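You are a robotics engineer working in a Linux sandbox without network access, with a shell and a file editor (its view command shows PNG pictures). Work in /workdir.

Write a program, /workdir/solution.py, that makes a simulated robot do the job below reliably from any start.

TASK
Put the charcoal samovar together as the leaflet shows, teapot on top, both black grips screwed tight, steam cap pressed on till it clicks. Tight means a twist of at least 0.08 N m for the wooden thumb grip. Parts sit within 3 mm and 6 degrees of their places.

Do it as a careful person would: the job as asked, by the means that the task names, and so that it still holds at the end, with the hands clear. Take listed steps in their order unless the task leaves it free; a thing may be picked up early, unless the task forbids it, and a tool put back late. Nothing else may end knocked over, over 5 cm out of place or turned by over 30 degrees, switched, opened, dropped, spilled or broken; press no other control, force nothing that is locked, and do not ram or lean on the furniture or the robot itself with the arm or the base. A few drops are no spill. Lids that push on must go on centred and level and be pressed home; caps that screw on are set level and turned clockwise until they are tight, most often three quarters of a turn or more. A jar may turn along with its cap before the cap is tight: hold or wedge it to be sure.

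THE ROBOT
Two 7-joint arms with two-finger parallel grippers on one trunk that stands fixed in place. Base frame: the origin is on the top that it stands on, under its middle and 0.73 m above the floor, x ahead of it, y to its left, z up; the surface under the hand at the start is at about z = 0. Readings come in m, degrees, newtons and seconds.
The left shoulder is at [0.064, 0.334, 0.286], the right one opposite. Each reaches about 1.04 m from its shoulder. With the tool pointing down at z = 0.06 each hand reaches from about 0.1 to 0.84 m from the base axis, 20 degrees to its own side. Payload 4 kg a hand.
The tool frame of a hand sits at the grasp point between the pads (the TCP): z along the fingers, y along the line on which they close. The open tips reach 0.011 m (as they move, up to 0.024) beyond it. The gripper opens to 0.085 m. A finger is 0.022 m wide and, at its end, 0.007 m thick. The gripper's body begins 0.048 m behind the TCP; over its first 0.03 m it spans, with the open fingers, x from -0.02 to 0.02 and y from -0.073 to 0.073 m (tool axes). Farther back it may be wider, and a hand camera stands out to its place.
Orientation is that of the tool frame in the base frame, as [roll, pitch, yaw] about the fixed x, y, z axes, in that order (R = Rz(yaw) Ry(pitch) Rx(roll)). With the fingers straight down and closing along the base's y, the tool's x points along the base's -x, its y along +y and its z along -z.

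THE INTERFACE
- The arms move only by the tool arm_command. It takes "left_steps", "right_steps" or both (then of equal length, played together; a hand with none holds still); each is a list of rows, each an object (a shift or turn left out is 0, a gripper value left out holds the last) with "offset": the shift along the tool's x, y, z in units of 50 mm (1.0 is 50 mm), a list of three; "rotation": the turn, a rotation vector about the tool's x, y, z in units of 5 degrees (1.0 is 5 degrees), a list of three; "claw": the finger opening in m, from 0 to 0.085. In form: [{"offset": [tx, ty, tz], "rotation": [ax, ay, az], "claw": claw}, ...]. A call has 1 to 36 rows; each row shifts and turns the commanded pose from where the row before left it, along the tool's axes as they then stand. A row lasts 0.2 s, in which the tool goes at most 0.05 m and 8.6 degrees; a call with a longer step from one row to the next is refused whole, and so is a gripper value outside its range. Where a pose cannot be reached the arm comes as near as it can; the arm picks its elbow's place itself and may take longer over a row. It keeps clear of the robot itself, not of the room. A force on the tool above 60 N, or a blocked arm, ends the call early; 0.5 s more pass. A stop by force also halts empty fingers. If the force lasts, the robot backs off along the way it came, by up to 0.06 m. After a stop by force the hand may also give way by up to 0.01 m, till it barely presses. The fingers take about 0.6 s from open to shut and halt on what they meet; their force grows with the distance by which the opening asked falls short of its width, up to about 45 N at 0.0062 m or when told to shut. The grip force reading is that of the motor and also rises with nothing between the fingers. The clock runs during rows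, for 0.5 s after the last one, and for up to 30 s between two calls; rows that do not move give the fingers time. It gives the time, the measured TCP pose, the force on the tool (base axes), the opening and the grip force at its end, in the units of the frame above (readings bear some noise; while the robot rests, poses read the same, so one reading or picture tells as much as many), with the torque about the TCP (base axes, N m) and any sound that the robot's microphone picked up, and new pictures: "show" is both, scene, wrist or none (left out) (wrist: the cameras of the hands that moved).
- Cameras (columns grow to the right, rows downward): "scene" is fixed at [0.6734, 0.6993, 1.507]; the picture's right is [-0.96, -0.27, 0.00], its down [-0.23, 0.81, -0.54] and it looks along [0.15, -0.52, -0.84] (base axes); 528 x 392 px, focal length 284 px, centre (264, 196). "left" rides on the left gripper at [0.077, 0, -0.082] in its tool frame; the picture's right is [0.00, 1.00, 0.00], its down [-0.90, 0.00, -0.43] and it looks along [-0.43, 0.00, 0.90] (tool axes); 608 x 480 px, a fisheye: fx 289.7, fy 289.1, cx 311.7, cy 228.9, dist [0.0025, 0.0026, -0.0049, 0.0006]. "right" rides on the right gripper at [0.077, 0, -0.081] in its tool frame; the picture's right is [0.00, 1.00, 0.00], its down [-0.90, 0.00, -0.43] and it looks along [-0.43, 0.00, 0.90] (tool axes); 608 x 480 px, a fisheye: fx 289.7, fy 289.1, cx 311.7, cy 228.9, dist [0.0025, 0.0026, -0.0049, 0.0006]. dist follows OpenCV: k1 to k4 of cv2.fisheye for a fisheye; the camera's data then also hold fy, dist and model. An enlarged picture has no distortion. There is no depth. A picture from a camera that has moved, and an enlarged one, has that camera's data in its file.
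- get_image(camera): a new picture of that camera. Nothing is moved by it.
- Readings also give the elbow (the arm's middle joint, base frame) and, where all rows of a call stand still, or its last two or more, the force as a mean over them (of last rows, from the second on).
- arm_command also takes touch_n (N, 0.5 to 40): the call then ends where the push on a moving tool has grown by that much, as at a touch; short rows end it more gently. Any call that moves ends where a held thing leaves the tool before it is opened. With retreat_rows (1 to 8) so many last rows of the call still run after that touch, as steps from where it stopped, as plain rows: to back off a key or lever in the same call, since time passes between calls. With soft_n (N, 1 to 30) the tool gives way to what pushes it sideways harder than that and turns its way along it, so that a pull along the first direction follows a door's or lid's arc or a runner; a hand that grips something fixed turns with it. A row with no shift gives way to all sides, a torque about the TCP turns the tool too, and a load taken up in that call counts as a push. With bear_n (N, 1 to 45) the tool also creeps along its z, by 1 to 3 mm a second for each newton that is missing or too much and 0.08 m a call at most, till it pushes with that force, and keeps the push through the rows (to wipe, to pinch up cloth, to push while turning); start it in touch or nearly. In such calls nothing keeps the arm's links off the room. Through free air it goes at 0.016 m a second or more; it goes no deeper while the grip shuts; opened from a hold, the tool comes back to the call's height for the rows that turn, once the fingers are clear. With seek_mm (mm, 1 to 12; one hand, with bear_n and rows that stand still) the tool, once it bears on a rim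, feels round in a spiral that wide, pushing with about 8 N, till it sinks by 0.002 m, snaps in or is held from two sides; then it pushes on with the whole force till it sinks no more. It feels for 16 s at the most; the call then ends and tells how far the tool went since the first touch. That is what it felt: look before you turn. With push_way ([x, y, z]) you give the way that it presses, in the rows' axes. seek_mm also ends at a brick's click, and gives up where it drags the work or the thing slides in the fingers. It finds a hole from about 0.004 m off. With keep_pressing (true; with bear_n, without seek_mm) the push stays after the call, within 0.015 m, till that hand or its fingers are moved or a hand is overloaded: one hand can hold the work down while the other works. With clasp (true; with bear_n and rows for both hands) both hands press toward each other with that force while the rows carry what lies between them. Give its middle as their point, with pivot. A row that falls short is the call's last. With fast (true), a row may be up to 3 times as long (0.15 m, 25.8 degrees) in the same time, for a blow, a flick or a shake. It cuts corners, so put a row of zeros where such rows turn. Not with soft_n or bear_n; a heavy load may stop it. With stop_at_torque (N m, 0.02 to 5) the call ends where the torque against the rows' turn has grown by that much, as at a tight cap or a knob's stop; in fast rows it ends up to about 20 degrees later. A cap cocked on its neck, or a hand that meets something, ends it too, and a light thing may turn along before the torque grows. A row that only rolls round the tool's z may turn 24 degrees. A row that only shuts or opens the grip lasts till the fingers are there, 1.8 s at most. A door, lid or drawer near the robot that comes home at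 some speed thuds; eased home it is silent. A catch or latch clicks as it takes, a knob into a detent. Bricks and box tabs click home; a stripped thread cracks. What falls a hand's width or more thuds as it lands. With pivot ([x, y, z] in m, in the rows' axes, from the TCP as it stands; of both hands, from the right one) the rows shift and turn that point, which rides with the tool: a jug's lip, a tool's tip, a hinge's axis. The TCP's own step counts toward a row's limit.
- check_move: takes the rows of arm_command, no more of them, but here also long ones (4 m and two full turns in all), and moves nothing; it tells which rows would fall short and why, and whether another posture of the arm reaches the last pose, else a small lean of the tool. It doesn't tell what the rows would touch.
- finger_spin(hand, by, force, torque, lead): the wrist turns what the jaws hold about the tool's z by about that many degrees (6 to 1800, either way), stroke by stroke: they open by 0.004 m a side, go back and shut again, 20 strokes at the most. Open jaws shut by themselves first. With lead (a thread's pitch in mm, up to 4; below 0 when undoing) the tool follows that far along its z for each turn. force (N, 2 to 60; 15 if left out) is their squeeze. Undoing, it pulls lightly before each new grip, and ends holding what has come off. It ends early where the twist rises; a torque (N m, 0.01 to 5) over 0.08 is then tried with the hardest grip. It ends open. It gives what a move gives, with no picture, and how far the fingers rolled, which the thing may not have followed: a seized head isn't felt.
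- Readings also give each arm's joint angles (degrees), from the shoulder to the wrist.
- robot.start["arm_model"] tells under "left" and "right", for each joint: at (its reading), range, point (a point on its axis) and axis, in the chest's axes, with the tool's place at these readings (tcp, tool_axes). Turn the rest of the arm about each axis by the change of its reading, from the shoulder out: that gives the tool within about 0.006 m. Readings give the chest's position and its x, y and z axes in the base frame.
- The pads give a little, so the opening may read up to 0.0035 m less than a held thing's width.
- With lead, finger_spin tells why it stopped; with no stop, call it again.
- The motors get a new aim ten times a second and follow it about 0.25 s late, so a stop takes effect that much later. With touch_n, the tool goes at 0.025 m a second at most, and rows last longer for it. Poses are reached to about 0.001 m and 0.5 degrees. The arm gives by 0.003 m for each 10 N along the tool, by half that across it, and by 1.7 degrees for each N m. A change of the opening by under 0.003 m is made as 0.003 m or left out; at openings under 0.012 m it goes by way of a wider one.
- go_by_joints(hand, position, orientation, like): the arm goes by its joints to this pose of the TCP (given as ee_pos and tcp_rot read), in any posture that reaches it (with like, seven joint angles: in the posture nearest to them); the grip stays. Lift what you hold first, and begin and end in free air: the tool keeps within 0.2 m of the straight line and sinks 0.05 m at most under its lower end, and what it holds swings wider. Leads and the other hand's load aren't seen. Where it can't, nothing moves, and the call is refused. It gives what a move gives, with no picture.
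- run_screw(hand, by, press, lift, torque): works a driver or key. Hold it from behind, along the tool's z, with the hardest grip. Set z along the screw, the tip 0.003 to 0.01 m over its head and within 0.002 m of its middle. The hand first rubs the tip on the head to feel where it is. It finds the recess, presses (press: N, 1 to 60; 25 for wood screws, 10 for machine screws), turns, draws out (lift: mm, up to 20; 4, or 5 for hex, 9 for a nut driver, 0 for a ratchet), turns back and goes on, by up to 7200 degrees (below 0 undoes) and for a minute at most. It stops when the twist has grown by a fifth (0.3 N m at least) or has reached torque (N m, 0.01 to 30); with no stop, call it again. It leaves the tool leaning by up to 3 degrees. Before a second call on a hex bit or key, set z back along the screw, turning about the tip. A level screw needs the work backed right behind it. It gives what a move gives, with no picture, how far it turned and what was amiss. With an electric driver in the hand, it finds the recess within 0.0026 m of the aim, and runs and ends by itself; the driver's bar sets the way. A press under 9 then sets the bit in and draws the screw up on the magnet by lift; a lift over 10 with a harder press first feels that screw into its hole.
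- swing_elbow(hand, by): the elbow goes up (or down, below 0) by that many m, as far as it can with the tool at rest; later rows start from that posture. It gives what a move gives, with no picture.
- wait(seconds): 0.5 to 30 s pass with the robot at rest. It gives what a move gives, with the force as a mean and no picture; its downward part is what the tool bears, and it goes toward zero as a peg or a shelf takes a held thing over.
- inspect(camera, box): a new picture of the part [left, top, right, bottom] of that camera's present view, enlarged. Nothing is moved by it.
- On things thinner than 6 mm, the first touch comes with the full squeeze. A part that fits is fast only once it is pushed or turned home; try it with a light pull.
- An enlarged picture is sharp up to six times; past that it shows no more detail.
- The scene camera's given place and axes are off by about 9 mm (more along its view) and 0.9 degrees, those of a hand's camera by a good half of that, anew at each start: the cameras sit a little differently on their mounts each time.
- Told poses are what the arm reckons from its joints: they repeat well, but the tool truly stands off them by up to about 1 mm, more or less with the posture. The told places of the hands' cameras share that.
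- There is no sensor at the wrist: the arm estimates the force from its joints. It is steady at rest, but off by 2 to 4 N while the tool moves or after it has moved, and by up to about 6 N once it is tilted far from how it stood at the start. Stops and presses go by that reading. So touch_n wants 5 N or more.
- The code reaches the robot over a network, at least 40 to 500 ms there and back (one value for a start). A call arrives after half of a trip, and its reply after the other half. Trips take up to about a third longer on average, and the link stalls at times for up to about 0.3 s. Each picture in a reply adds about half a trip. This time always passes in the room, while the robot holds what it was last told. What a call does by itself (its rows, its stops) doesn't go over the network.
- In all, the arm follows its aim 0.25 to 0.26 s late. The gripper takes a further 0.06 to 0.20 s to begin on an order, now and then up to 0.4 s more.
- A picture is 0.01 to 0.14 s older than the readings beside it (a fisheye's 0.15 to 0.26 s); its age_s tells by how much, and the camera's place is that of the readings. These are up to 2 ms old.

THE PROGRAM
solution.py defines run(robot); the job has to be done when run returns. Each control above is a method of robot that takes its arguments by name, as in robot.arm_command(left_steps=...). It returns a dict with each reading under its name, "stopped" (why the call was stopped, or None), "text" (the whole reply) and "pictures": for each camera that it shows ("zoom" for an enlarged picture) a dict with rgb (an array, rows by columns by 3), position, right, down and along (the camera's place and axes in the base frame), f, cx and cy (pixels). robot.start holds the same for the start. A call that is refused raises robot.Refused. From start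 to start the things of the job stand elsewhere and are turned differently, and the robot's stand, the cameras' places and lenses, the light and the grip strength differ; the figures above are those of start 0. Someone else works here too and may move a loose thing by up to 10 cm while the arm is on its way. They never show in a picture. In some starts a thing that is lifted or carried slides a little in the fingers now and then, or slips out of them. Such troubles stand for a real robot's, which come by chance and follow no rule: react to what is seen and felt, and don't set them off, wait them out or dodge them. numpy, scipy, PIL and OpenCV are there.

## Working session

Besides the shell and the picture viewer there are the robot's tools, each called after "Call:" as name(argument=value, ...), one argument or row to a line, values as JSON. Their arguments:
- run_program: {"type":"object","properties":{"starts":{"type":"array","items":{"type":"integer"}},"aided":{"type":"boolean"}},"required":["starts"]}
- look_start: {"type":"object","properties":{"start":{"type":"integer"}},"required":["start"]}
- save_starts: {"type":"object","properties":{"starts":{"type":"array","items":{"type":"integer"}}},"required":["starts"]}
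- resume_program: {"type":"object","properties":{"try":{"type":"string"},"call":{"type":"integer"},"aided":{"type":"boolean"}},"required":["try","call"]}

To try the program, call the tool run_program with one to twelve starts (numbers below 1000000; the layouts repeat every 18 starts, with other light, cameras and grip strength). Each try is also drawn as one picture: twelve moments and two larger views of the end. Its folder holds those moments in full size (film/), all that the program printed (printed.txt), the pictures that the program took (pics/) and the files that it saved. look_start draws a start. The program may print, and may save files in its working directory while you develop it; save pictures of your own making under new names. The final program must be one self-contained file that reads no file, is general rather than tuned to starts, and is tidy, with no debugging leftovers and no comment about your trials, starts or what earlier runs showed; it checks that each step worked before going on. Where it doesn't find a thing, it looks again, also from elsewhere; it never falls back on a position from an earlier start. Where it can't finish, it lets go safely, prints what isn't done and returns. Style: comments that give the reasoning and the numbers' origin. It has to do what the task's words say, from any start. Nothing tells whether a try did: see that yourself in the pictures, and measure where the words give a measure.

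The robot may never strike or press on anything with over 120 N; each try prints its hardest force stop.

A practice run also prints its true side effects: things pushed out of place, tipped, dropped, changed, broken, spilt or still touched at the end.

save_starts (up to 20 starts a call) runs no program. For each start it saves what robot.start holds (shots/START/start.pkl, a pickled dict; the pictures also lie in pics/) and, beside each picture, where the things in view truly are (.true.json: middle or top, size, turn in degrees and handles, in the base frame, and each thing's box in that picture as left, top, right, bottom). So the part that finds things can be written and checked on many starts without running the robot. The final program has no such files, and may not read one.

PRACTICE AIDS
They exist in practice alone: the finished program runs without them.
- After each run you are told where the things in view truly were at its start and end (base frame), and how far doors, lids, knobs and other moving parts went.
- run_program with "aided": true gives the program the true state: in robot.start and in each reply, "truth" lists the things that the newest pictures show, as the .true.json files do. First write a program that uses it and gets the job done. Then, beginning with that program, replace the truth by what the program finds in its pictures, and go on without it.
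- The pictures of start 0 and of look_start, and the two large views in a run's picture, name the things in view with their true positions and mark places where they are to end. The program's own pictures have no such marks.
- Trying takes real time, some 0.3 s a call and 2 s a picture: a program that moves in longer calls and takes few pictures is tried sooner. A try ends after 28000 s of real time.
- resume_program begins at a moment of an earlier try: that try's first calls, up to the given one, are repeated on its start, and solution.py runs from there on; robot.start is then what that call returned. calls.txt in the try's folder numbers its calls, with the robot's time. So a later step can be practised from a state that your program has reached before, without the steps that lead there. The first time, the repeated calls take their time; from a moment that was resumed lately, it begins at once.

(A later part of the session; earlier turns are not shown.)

```bash
cd /workdir && ls && ls dev && wc -l dev/src/*.py
```

```text
dev
pics
runs
shots
solution.py
start0
viz
build.sh
clean_051.py
dim.py
dv.py
e1.py
e2.py
e3.py
e30.py
e31.py
e32.py
e33.py
e34.py
e35.py
e36.py
e37.py
e38.py
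e4.py
e40.py
e41.py
e5.py
e6.py
e7.py
e8.py
e_elbow.py
ed.py
final_046.py
final_054.py
final_057.py
hooks.py
k.py
lg.sh
lim.py
models0.py
p_spin.py
p_spin2.py
rect.py
resume.sh
sheet.py
src
src_bak044
src_bak057
st.py
t1.py
t10.py
t11.py
t12.py
t13.py
t14.py
t15.py
t16.py
t17.py
t2.py
t20.py
t21.py
t22.py
t23.py
t24.py
t25.py
t26.py
t27.py
t28.py
t29.py
t3.py
t30.py
t31.py
t32.py
t33.py
t34.py
t35.py
t36.py
t37.py
t38.py
t39.py
t4.py
t5.py
t6.py
t7.py
t8.py
t9.py
tab.py
trace.py
truthscene.py
tt.py
turns.py
xlib.py
   132 dev/src/10_math.py
   139 dev/src/20_shape.py
   132 dev/src/30_parts.py
    56 dev/src/35_hand.py
   146 dev/src/40_fit.py
    70 dev/src/45_search.py
    73 dev/src/47_rough.py
   190 dev/src/50_arm.py
   184 dev/src/60_scene.py
   133 dev/src/65_eyes.py
   233 dev/src/67_find.py
   220 dev/src/70_plan.py
   187 dev/src/80_handle.py
   274 dev/src/90_job.py
  2169 total
```

```bash
cd /workdir && cat dev/src/30_parts.py && cat dev/t39.py
```

```text
# ---------------------------------------------------------------- the samovar set (mm, measured from pictures)

BOARD_TOP = 12 * MM
BOARD_HALF = np.array([460, 165]) * MM

# A stretch along z that the pads may pinch along y, in the axes of any of places, in any of turns about the part's axis.
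Hold = namedtuple("Hold", "low high width turns places", defaults=[spins(24), spins(1)])


class Thing:
    """Something on the table. pose (foot of its axis, z up along it) is None until it has been found."""

    def __init__(self, name, shape, pose=None):
        self.name, self.shape, self.pose = name, shape, pose
        self.round = len(shape.pieces) == 1  # it looks the same in every turn about its axis
        self.large = shape.radius > 50 * MM
        self.turns = spins(1)  # the turns about its axis in which it is as good as in any other
        self.members = {self}  # the things that its shape takes in
        self.doubted = False  # it has to be looked at before its pose is trusted

    @property
    def middle(self):
        return carry(self.pose, self.shape.middle)


class Part(Thing):
    """A loose part and where it belongs: at seat in its host's axes, in any of turns about its own axis.

    It first meets the host entry mm above that and is let go drop mm above it. A part that has to be screwed or
    pressed home comes to rest proud mm above its seat at first.
    """

    def __init__(self, name, shape, holds, host, seat, entry, turns=spins(24), drop=0, proud=0):
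        super().__init__(name, shape)
        self.holds, self.host, self.seat, self.turns = holds, host, shift(np.array(seat) * MM), turns
        self.entry, self.drop, self.proud = entry * MM, drop * MM, proud * MM
        self.mounted = self.fast = False  # it has been put on its seat; it has been screwed or pressed home there
        self.last_seen = None  # where the search begins if it is lost
        self.placings = self.strokes = 0  # how often it has been put on its seat; how many strokes it has been screwed

    @property
    def done(self):
        return self.mounted and not self.doubted and (self.fast or not self.proud)

    def forget(self):
        self.last_seen, self.pose, self.mounted, self.doubted = self.middle, None, False, False

    def suppose_seated(self):
        self.pose, self.mounted, self.doubted = self.seats()[0], True, True

    def due(self):
        """Where it belongs if every part under it sits exactly."""
        return (self.host.due() if isinstance(self.host, Part) else self.host.pose) @ self.seat

    def seats(self):
        """Its places on the host as that stands. A round host may stand in any turn, so the body's heading counts."""
        footing = self.host.pose
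        if self.host.round:
            footing = standing(footing[:3, 3], heading(self.due()[:3, 0]))
        return footing @ self.seat @ self.turns


def samovar_set():
    """The body, and the loose parts in the leaflet's order. The tap points along -y, the handles lie on the x axis."""
    body = Thing("samovar body", Shape(
        [lathe([67.8, 85, 71.4, 85, 71.4, 152, 73.4, 153.5, 71.9, 165, 67.8, 165]),
         lathe([15.8, 60, 19, 60, 19, 200, 15.8, 200]),
         lathe([0, 70, 11, 70, 11, 98, 7.2, 98, 6.1, 96.8, 6.1, 76, 0, 76], (0, -100, 0)),
         rod((98, -23.7, 145), (98, 23.7, 145), 7.1), rod((-98, -23.7, 145), (-98, 23.7, 145), 7.1)],
        [lathe([0, 48, 40, 50, 58, 60, 68, 74, 71, 85, 67.8, 85, 55, 66, 0, 62]),
         rod((0, -70, 84), (0, -91, 84), 6.3),
         *bent_rod([(0, -109, 82), (0, -122, 82), (0, -128, 77), (0, -130, 60)], 4.6)],
        blocks=[block((-52, -52, 0), (52, 52, 50)), block((66, -30, 120), (102, 30, 146)),
                block((-102, -30, 120), (-66, 30, 146))]))
    bow = [lathe([4.45, 0, 5.7, -2.17, 8.2, -2.17, 9.45, 0, 8.2, 2.17, 5.7, 2.17], at, Y)
           for at in ((-8, 0, 38), (8, 0, 38), (0, 0, 50))]
    key = Part("tap key", Shape([lathe([0, 0, 4, 0, 5.5, 1.5, 5.5, 20, 9, 20, 9, 24, 4, 24, 4, 32, 0, 32]), *bow],
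                                blunt=65),
               [Hold(53, 59, 4.3, spins(2)), Hold(36, 40, 34.9, spins(4)[1::2])],
               body, (0, -100, 78), 20, spins(2))
    studs = [lathe([0, 11, 2.4, 11, 2.4, 18.6, 1.5, 19.4, 0, 19.4], (x, 0, 0)) for x in (-55, 55)]
    vent = lathe([0, 11, 4.2, 11, 4.2, 18.8, 0, 18.8], (0, -55, 0))
    cover = Part("ring cover", Shape([lathe([19.8, 5.5, 65.4, 5.5, 65.4, 0, 67.3, 0, 67.3, 5.5, 74, 5.5, 74, 8.5,
                                             60, 11.6, 25, 11.6, 25, 25.6, 19.8, 25.6]), *studs, vent]),
                 [Hold(13, 25.6, 50)], body, (0, 0, 159.5), 36, spins(1))
    grip = Shape([lathe([2.75, 0, 8, 0, 6.3, 6, 10.7, 11, 11.5, 21, 8, 25.1, 0, 26, 0, 10, 2.75, 10])])
    grips = [Part(f"{side} thumb grip", grip, [Hold(14, 21.1, 23)], cover, (x, 0, 11.6), 7.8, proud=2)
             for side, x in (("left", -55), ("right", 55))]
    cap = Part("steam cap", Shape([lathe([5.3, 0, 8, 0, 8, 14, 5, 17, 0, 17, 0, 12, 4.5, 12, 4.5, 1])]),
               [Hold(0, 14, 16)], cover, (0, -55, 11.6), 7.2, proud=5)
    damper = Part("chimney damper", Shape([lathe([0, 0, 14.2, 0, 15.2, 1, 15.2, 8, 18.5, 8, 18.5, 11, 7, 11, 7, 23,
                                                  5, 25, 0, 25])]),
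                  [Hold(11, 23, 14), Hold(8, 11, 37)], body, (0, 0, 192), 8)
    crown = Part("teapot crown", Shape([lathe([20.4, 0, 23.5, 0, 23.5, 18, 29, 30, 29, 46, 25.7, 46, 25.05, 40,
                                               20.4, 40])]),
                 [Hold(30, 46, 58)], body, (0, 0, 185), 18)
    handle = [(-35, 0, 50), (-55.4, 0, 54.7), (-63.5, 0, 52.5), (-68.4, 0, 45.3), (-68.1, 0, 33.4), (-62, 0, 25.3),
              (-39, 0, 21.6)]
    spout = [(41, 0, 26.7), (56, 0, 34.3), (62.4, 0, 54.3), (70, 0, 62)]
    belly = lathe([0, 0, 24, 0, 24, 4, 30, 10, 39.3, 20, 42.7, 27, 43.4, 34, 42.2, 41, 37.3, 48, 33.4, 53.5, 26, 59,
                   26, 64, 21.9, 64, 21.9, 57, 34, 45, 38.5, 33, 35, 21, 24, 9, 0, 5])
    # The belly is wider than the jaws and the neck is too low for the pads, so the teapot is held by its handle, or
    # else by its spout. If it has fallen on its side, one pad goes under its foot and the other on its mouth.
    pot = Part("brewing teapot", Shape([belly], bent_rod(handle, 4.6) + bent_rod(spout, 5.1)),
               [Hold(21, 31, 9.5, spins(1), shift(-60 * MM * X) @ spins(2)),
                Hold(33, 43, 10.2, spins(1), shift(58 * MM * X) @ spins(2)),
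                Hold(14, 24, 64, spins(6), shift(32 * MM * Z) @ turn(X * 90 * DEG) @ spins(2))],
               crown, (0, 0, 40), 6, spins(1))
    # The infuser's flange is no wider than the teapot's neck, which stops the finger tips 5 mm short of the seat.
    infuser = Part("leaf infuser", Shape([lathe([0, 0, 18.8, 0, 20.8, 2, 20.8, 35, 25.5, 35, 25.5, 37, 18.1, 37,
                                                 18.1, 3, 0, 3])]),
                   [Hold(35, 37, 51), Hold(2, 30, 41.6)], pot, (0, 0, 29), 35, drop=5)
    lid = Part("teapot cover", Shape([lathe([0, 0, 16.5, 0, 17.7, 1.2, 17.7, 7, 25.5, 7, 25.5, 10, 7, 16, 7, 26,
                                             4, 29, 0, 29])]),
               [Hold(16, 26, 14), Hold(7, 10, 51)], infuser, (0, 0, 30), 7)
    return body, [key, cover, *grips, cap, damper, crown, pot, infuser, lid]


BOARD_CORNERS = np.array([(-460, -165, 12), (460, -165, 12), (460, 165, 12), (-460, 165, 12)])
LEAFLET_CORNERS = np.array([(-210, 0, 5), (210, 0, 5), (210, 153, 264.5), (-210, 153, 264.5)])


def furnishings():
    """The board, the wooden peg that stands on it, and the leaflet; origins lie on the table, x along the long side."""
    board = Shape(wires=list(zip(BOARD_CORNERS, np.roll(BOARD_CORNERS, 1, 0))),
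                  blocks=[block(BOARD_CORNERS[0] * (1, 1, 0), BOARD_CORNERS[2])])
    peg = Shape([lathe([0, 0, 12, 0, 12, 24, 7.1, 24, 6.1, 23, 6.1, 4, 0, 4])])
    leaflet = Shape(wires=list(zip(LEAFLET_CORNERS, np.roll(LEAFLET_CORNERS, 1, 0))),
                    blocks=[block((-214, -0.5, 0), (214, 40, 305), shift(5 * MM * Z) @ turn(-X * 30.5 * DEG))])
    return Thing("board", board), Thing("peg", peg), Thing("leaflet", leaflet)
exec(open('/workdir/dev/dv.py').read())
handle = [(-35, 0, 49.7), (-56, 0, 54.8), (-63.6, 0, 52.3), (-68.3, 0, 45.3), (-68, 0, 33), (-61.5, 0, 25.2),(-39, 0, 21.5)]
spout = [(41, 0, 26.9), (56.3, 0, 34.3), (62.6, 0, 54.1), (70.4, 0, 62)]
def mk(band):
    belly=lathe([0,0,23.5,0,23.5,7,35.5,13.4,42.5,27,*band,42.2,41,33.8,54,26,58.3,26,64,21.9,64,21.9,57,34,45,38.5,33,35,21,24,12,0,5])
    return Shape([belly],bent_rod(handle,4.6)+bent_rod(spout,5.1))
S=[samovar_set()[1][7].shape,mk([]),mk([42.4,33.3,43,33.6,43,34.4,42.3,34.7]),mk([42.4,33.3,43.1,34,42.3,34.7])]
F=sorted(f for p in ('04[1-4]','05[19]','060') for f in glob.glob('runs/%s_*/[0-9]*brewing_teapot.pkl'%p))
rows={}
for f in F[::2]:
    v=loadview(f); P=v.d['pose']
    M=[fit(s,[v],P,spread(1.5,1,1.5,1.5),FINE) for s in S]
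    if M[0].share<.45: continue
    kind=('held' if 'held' in f else 'exam' if 'exam' in f else 'seat')+('T' if P[2,2]<.9 else '')
    rows.setdefault(kind,[]).append([[m.share,m.merit,*((inverse(M[0].pose)@m.pose@shift(.033*Z))[:3,3]*1e3-[0,0,33]),*rotation_vector(inverse(M[0].pose)@m.pose)/DEG] for m in M])
np.set_printoptions(precision=2)
for k,r in rows.items(): r=np.array(r); print(k,len(r)); print(np.c_[r.mean(0),r[:,:,0].min(0),r[:,:,2:].std(0)])
```

```bash
cd /workdir && cat dev/ed.py && cat dev/build.sh && cat dev/src/40_fit.py dev/src/45_search.py dev/src/47_rough.py
```

```text
def sub(p,*pairs):
    p=p if '/' in p else 'dev/src/'+p; s=open(p).read()
    for a,b in pairs:
        if isinstance(a,tuple):
            i=s.index(a[0]); j=s.index(a[1],i) if a[1] else len(s); s=s[:i]+b+s[j:]
        else:
            assert s.count(a)==1,(p,a,s.count(a)); s=s.replace(a,b)
    open(p,'w').write(s)
#!/bin/sh
# usage: dev/build.sh [extra files appended]
cd /workdir && python - "$@" <<'PY'
import ast,glob,re,sys
s='\n\n\n'.join(open(f).read().strip('\n') for f in sorted(glob.glob('dev/src/*.py')))+'\n'
s=re.sub(r'\n{4,}','\n\n\n',s)+''.join(open(f).read() for f in sys.argv[1:])
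ast.parse(s); open('solution.py','w').write(s); print(s.count('\n'),'lines')
PY

# ---------------------------------------------------------------- pictures, and fitting shapes to them

class View:
    """A whole (fisheye) or an enlarged (pinhole) picture. told is the camera's told pose, fix its mount's error."""

    def __init__(self, picture, fix=np.eye(4)):
        axes = np.column_stack([picture["right"], picture["down"], picture["along"]])
        self.told = frame(Rotation.from_matrix(axes).as_matrix(), picture["position"])
        self.camera = self.told @ fix
        self.rgb, self.f, self.dist = picture["rgb"], picture["f"], picture.get("dist")
        self.scale = np.array([self.f, picture.get("fy", self.f)])
        self.centre = np.array([picture["cx"], picture["cy"]]) - 0.5
        self.free = np.zeros(self.rgb.shape[:2], np.uint8)
        self.free[4:-4, 4:-4] = 1
        if self.dist is not None:  # the fisheye's image ends about 62 degrees off its axis
            self.free &= cv2.circle(0 * self.free, self.centre.astype(int), int(60 * DEG * self.f), 1, -1)
        self.blockers = []  # shapes that may hide what is looked for, each with its pose as seen from the camera
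        self.maps = {}
        # The root lifts the faint edges of black parts to a par with those of bright ones.
        tone = cv2.GaussianBlur(np.sqrt(self.rgb.astype(np.float32) + 8) * 16, (0, 0), 1.0)
        self.slopes = [cv2.Sobel(tone, cv2.CV_32F, *order, scale=1 / 8) for order in ((1, 0), (0, 1))]
        self.grain = max(0.35, float(np.quantile(np.linalg.norm(self.slopes[0][::3, ::3], axis=2), 0.3)))

    def pixels(self, points):
        """Columns and rows of points that are given in the camera's axes."""
        if self.dist is None:
            return self.centre + self.scale * points[..., :2] / np.maximum(points[..., 2:], 1e-3)
        aside = np.hypot(points[..., :1], points[..., 1:2]) + 1e-9
        angle = np.minimum(np.arctan2(aside, points[..., 2:]), np.pi / 2)
        bent = angle * np.polyval([*self.dist[::-1], 1], angle ** 2)
        return self.centre + self.scale * points[..., :2] * (bent / aside)

    def project(self, points):
        return self.pixels(carry(inverse(self.camera), points))

    def sees(self, pixels):
        return sample(self.free, pixels, cv2.INTER_NEAREST) > 0

    def outline(self, shape, pose, spacing=5):
        """A shape's edges (pose in the camera's axes) that the picture can show: points, pixels, outward normals."""
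        step = spacing * max(pose[2, 3], 0.05) / self.f
        point, tangent, normal, outer = shape.edges(inverse(pose)[:3, 3], step)
        pixel, ahead, beside = (self.pixels(carry(pose, point + 1e-4 * d)) for d in (0, tangent, normal))
        across = unit(ahead - pixel) @ [[0, -1], [1, 0]]
        across *= np.where(((beside - pixel) * across).sum(1) < 0, -1, 1)[:, None]
        # Edges that run toward the camera are drawn short; they count by their length in the picture.
        length = np.minimum(np.linalg.norm(ahead - pixel, axis=1) * step / 1e-4 / spacing, 1.5)
        # Edges that fall on top of each other count once.
        cells = np.unique((pixel / spacing).round() @ [1, 4096], return_inverse=True)[1]
        length *= np.minimum(1.6 / np.bincount(cells, length + 1e-9), 1)[cells]
        keep = self.sees(pixel)
        for other, its_pose in self.blockers:
            into = inverse(its_pose)
            keep[keep] = other.hits(into[:3, 3], carry(into @ pose, point[keep])).min((1, 2), initial=9) > 0.995
        return point[keep], pixel[keep], across[keep], length[keep], outer[keep]

    def crossings(self, pixel, across, reach):
        """How surely a sharp edge crosses each normal (0 to 1), and at which offset, in steps of one pixel."""
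        steps = np.arange(-reach - 3, reach + 4, dtype=float)
        along = across @ [[0, 1], [-1, 0]]
        line = pixel[:, None] + steps[:, None] * across[:, None]
        sx, sy = (sum(sample(s, line + k * along[:, None]) for k in (-1.5, 0, 1.5)) / 3 for s in self.slopes)
        rise = np.linalg.norm(sx * across[:, None, :1] + sy * across[:, None, 1:], axis=2)
        skew = np.linalg.norm(sx * along[:, None, :1] + sy * along[:, None, 1:], axis=2)[:, 3:-3]
        mid, left, right = rise[:, 3:-3], rise[:, 2:-4], rise[:, 4:-2]
        # Shadows and reflections are soft: only what stands out from the slope 3 px to the side counts.
        sharp = np.maximum(mid - np.minimum(rise[:, :-6], rise[:, 6:]) / 2 - (rise[:, :-6] + rise[:, 6:]) / 4, 0)
        sure = sharp ** 2 / (sharp ** 2 + (2.5 * self.grain) ** 2) / (1 + (skew / (0.35 * mid + 1e-6)) ** 4)
        peak = (mid >= left) & (mid > right) & self.sees(line[:, 3:-3])
        offset = steps[3:-3] + np.clip((right - left) / (2 * (2 * mid - left - right) + 1e-6), -0.5, 0.5)
        return sure * peak, offset


def sample(image, pixels, how=cv2.INTER_LINEAR):
    where = np.clip(pixels, -99, 9999).astype(np.float32)
    if where.size == 0:
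        return np.zeros(where.shape[:-1] + image.shape[2:], image.dtype)
    grid = where.reshape(-1, where.shape[-2], 2)
    return cv2.remap(image, grid, None, how).reshape(where.shape[:-1] + image.shape[2:])


def solve(shape, views, place, spread, widths, x=None, spacing=5):
    """Finds the numbers x for which the shape, at place(x, view) in each camera's axes, lies on the pictures' edges.

    spread is how far each number is expected to be from zero. Each round pairs the model's edges with those in the
    picture within about one of widths (px). Also returns the share and the length (px) of the edges that were met.
    """
    spread = np.asarray(spread, float)
    x = np.zeros(len(spread)) if x is None else np.array(x, float)
    loose = np.flatnonzero(spread)
    for width in widths:
        normal, pull = np.diag(spread[loose] ** -2.0), -x[loose] / spread[loose] ** 2
        met = total = 0.0
        for view in views:
            pose = place(x, view)
            point, pixel, across, length, _ = view.outline(shape, pose, spacing)
            if not len(point):
                continue
            sure, offset = view.crossings(pixel, across, int(2.5 * width + 1))
            near = sure * np.exp(-0.5 * (offset / width) ** 2)
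            met += length @ (sure * np.exp(-0.5 * offset ** 2)).max(1)
            total += length.sum()
            if width < 2:
                near = near * (near == near.max(1, keepdims=True))
            weight = near.sum(1)
            miss = (near * offset).sum(1) / (weight + 1e-9)
            # Neighbouring points share their errors, so each is taken as good to no better than 1 px.
            weight = length * weight / (weight + 0.3) / max(1.0, width / 2) ** 2
            moved = [view.pixels(carry(place(x + 1e-5 * np.eye(len(x))[i], view), point)) for i in loose]
            slope = (((np.array(moved) - pixel) * across).sum(2) / 1e-5).T
            normal += slope.T @ (slope * weight[:, None])
            pull += slope.T @ (weight * miss)
        x[loose] += np.linalg.solve(normal, pull)
    return x, met / max(total, 1.0), met * spacing


# The widths (px) of a fit's rounds: the first ones catch an edge from afar, the last ones tell it from its neighbours.
COARSE = (8, 8, 6, 6, 4, 4, 3, 2)
FINE = (3, 2, 1.5, 1.2, 1, 1)


class Match(namedtuple("Match", "pose share length")):
    @property
    def merit(self):
        """The evidence for a fit: the length of the edges met, less half the length of those missed."""
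        return self.length * (1.5 - 0.5 / max(self.share, 0.01))

    @property
    def worth(self):
        """A fit that may tilt always does a little better than a flat one, so it has to do clearly better."""
        return self.merit * (1 if is_flat(self.pose) else 0.88)

    @property
    def sure(self):
        """The right shape meets 0.6 to 0.95 of its edges; a wrong one, under 0.55 or only a short stretch."""
        return self.share > 0.55 and self.merit > 150


def fit(shape, views, pose, spread, widths=COARSE + FINE, pivot=None, x=None, spacing=5):
    """Refines a pose. spread is along and about the pivot's axes, by default the shape's own, at its middle."""
    pivot = pose @ shift(shape.middle[2] * Z) if pivot is None else pivot
    before, after = {view: inverse(view.camera) @ pivot for view in views}, inverse(pivot) @ pose
    x, share, length = solve(shape, views, lambda x, view: before[view] @ nudge(x) @ after, spread, widths, x, spacing)
    return Match(pivot @ nudge(x) @ after, share, length)



def covered(view, clouds, margin):
    """The part of a picture that convex clouds of points (camera's axes) cover, widened by margin (px)."""
    mask = np.zeros_like(view.free)
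    for points in clouds:
        points = points[points[:, 2] > 0.015]
        if len(points) > 2:
            cv2.fillConvexPoly(mask, cv2.convexHull(view.pixels(points).round().astype(np.int32)), 1)
    return cv2.dilate(mask, np.ones((2 * margin + 1,) * 2, np.uint8)) > 0


def hide_hand(view, opening):
    """Marks the part of a picture that the camera's own hand covers."""
    to_camera = inverse(view.camera) @ view.told @ inverse(MOUNT)
    view.free[covered(view, [carry(to_camera, bar_points(bar, 15)) for bar in hand_bars(opening)],
                      int(0.004 * view.f) + 1)] = 0


def edge_maps(view, cell):
    """For each of twelve directions, how clearly a sharp edge with that normal passes each cell of the picture."""
    sx, sy = view.slopes
    xx, xy, yy = (cv2.GaussianBlur((a * b).sum(2), (0, 0), 1.0) for a, b in ((sx, sx), (sx, sy), (sy, sy)))
    size = np.sqrt((sx * sx + sy * sy).sum(2))
    sharp = np.maximum(size - cv2.GaussianBlur(size, (0, 0), 3.0), 0)
    sure = sharp ** 2 / (sharp ** 2 + (2 * view.grain) ** 2) * view.free
    spin = np.hypot(xx - yy, 2 * xy) + 1e-6
    maps = []
    for k in range(12):
        agreement = ((xx - yy) * np.cos(k * np.pi / 6) + 2 * xy * np.sin(k * np.pi / 6)) / spin
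        wide = cv2.dilate(sure * np.maximum(agreement, 0) ** 4, np.ones((cell, cell), np.uint8))
        maps.append(cv2.GaussianBlur(wide, (0, 0), 0.6 * cell)[::cell, ::cell])
    maps = np.array(maps, np.float32)
    # Texture answers in all directions; taking off the mean keeps it from passing for an outline.
    return maps - 0.5 * maps.mean(0)


def search(shape, view, poses, reach, blur, keep):
    """Slides each pose up to reach across the picture, in steps of about blur (both m); returns the best ones."""
    to_camera = inverse(view.camera)
    scale = view.f / (to_camera @ poses[0])[2, 3]
    cell = max(2, round(blur * scale))
    n = max(1, round(reach * scale / cell))
    if cell not in view.maps:
        view.maps[cell] = edge_maps(view, cell)
    maps = np.pad(view.maps[cell], ((0, 0), (n, n + 1), (n, n + 1)))
    windows = np.lib.stride_tricks.sliding_window_view(maps, (2 * n + 1, 2 * n + 1), (1, 2))
    found = []
    for pose in poses:
        seen = to_camera @ pose
        _, pixel, across, length, outer = view.outline(shape, seen, 2.5 * cell)
        if len(pixel) < 6:
            continue
        column, row = (pixel / cell).round().astype(int).T
        bins = (np.arctan2(across[:, 1], across[:, 0]) / np.pi * 12).round().astype(int) % 12
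        weight = length * (1 + outer)
        score = np.tensordot(weight, windows[bins, row, column], 1) / weight.sum() ** 0.75
        r, c = np.unravel_index(score.argmax(), score.shape)
        slide = np.array([c - n, r - n, 0]) * cell * seen[2, 3] / view.f
        # Sliding changes the side from which the thing is seen, so it is turned along with the line of sight.
        spin = swing(seen[:3, 3], seen[:3, 3] + slide)[:3, :3]
        found.append((score.max(), view.camera @ frame(spin @ seen[:3, :3], seen[:3, 3] + slide)))
    return [pose for _, pose in sorted(found, key=lambda f: -f[0])[:keep]]


def directions(count):
    """Unit vectors spread evenly over the sphere, from straight up to straight down."""
    z, t = np.linspace(1, -1, count), np.arange(count) * np.pi * (3 - np.sqrt(5))
    return np.column_stack([np.sqrt(1 - z * z) * np.cos(t), np.sqrt(1 - z * z) * np.sin(t), z])



def log_colours(rgb, blur):
    return np.log(cv2.GaussianBlur(rgb.astype(np.float32), (0, 0), blur) + 8)


def paleness(view):
    """High for board and paper, middling for wood, low for brass, in light or shadow. Print is closed over first."""
    closed = cv2.morphologyEx(view.rgb, cv2.MORPH_CLOSE, cv2.getStructuringElement(cv2.MORPH_ELLIPSE, (19, 19)))
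    return log_colours(closed, 1.5) @ np.float32([-0.85, 0, 1])


def scan(views, images, inner, outer, poses):
    """For each pose, by how much the images are higher at its inner points than at the outer ones paired with them."""
    score = 0.0
    for view, image in zip(views, images):
        a, b = (view.project(carry(poses, points)) for points in (inner, outer))
        # Capping each pair keeps a few strong contrasts from outvoting the rest of the outline.
        score = score + (np.clip(sample(image, a) - sample(image, b), -0.1, 0.2) * view.sees(a) * view.sees(b)).mean(1)
    return score


def border(corners, width):
    """Pairs of points along a rectangle's sides, width inside and width outside of it."""
    ahead = np.roll(corners, -1, 0) - corners
    inward = np.repeat(unit(np.roll(ahead, -1, 0)), 8, 0)
    line = (corners[:, None] + np.linspace(0.08, 0.92, 8)[:, None] * ahead[:, None]).reshape(-1, 3)
    return line + width * inward, line - width * inward


def table_poses(yaws, height=0.0):
    """A coarse grid of poses over the part of the table that the arms can reach."""
    grid = np.stack(np.meshgrid(np.arange(0.1, 0.9, 0.02), np.arange(-0.8, 0.8, 0.02), [height]), -1).reshape(-1, 3)
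    return (shift(grid)[:, None] @ standing((0, 0, 0), np.array(yaws) * DEG)).reshape(-1, 4, 4)


def roughly(views, pairs, poses):
    """That one of the poses which suits the pictures best, refined by ever smaller random steps."""
    images, random = [paleness(view) for view in views], np.random.default_rng(0)
    batches = np.array_split(poses, len(poses) // 4000 + 1)
    pose = poses[np.concatenate([scan(views, images, *pairs(0.025), batch) for batch in batches]).argmax()]
    for width in (0.02, 0.016, 0.012, 0.01):
        poses = pose @ standing(random.normal(0, 0.6 * width, (600, 3)) * (1, 1, 0), random.normal(0, 2 * width, 600))
        pose = poses[scan(views, images, *pairs(width), poses).argmax()]
    return pose


CELL = 2 * MM  # the grid of the ground's map: fine enough for the 16 mm steam cap


def blobs(colours, shown):
    """Spots that stand out from their surroundings in a map of the ground: their contrast and cell, the best first."""
    # Shadows darken the ground but hardly change its hue, so brightness counts for less.
    colours = colours @ np.float32([[0.12, 0.7, 0.4], [0.12, 0, -0.8], [0.12, -0.7, 0.4]])

    def mean(size):
        weight = cv2.GaussianBlur(shown.astype(np.float32), (0, 0), size)[..., None]
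        return cv2.GaussianBlur(colours * shown[..., None], (0, 0), size) / np.where(weight > 0.6, weight, np.nan)

    found = []
    for radius in (4, 6, 9, 14, 22, 36):
        middle = mean(0.5 * radius)
        around = np.pad(mean(0.25 * radius), ((64, 64), (64, 64), (0, 0)), constant_values=np.nan)
        steps = 64 + (1.7 * radius * level(np.arange(12) * 30 * DEG)[:, :2]).round().astype(int)
        contrast = np.array([np.linalg.norm(middle - around[r:r + len(shown), c:c + shown.shape[1]], axis=2)
                             for r, c in steps])
        # An edge or a stripe looks the same both ways along itself; a spot differs along every line through it.
        one_way, other_way = contrast[:6], contrast[6:]
        score = np.nan_to_num(np.fmin.reduce(np.fmin(one_way, other_way) + np.fmax(one_way, other_way))) / 2
        score[np.isnan(contrast).sum(0) > 5] = 0
        peaks = (score == cv2.dilate(score, np.ones((2 * radius + 1,) * 2, np.uint8))) & (score > 0.05)
        found += [(score[tuple(cell)], cell) for cell in np.argwhere(peaks)]
    return sorted(found, key=lambda blob: -blob[0])
```

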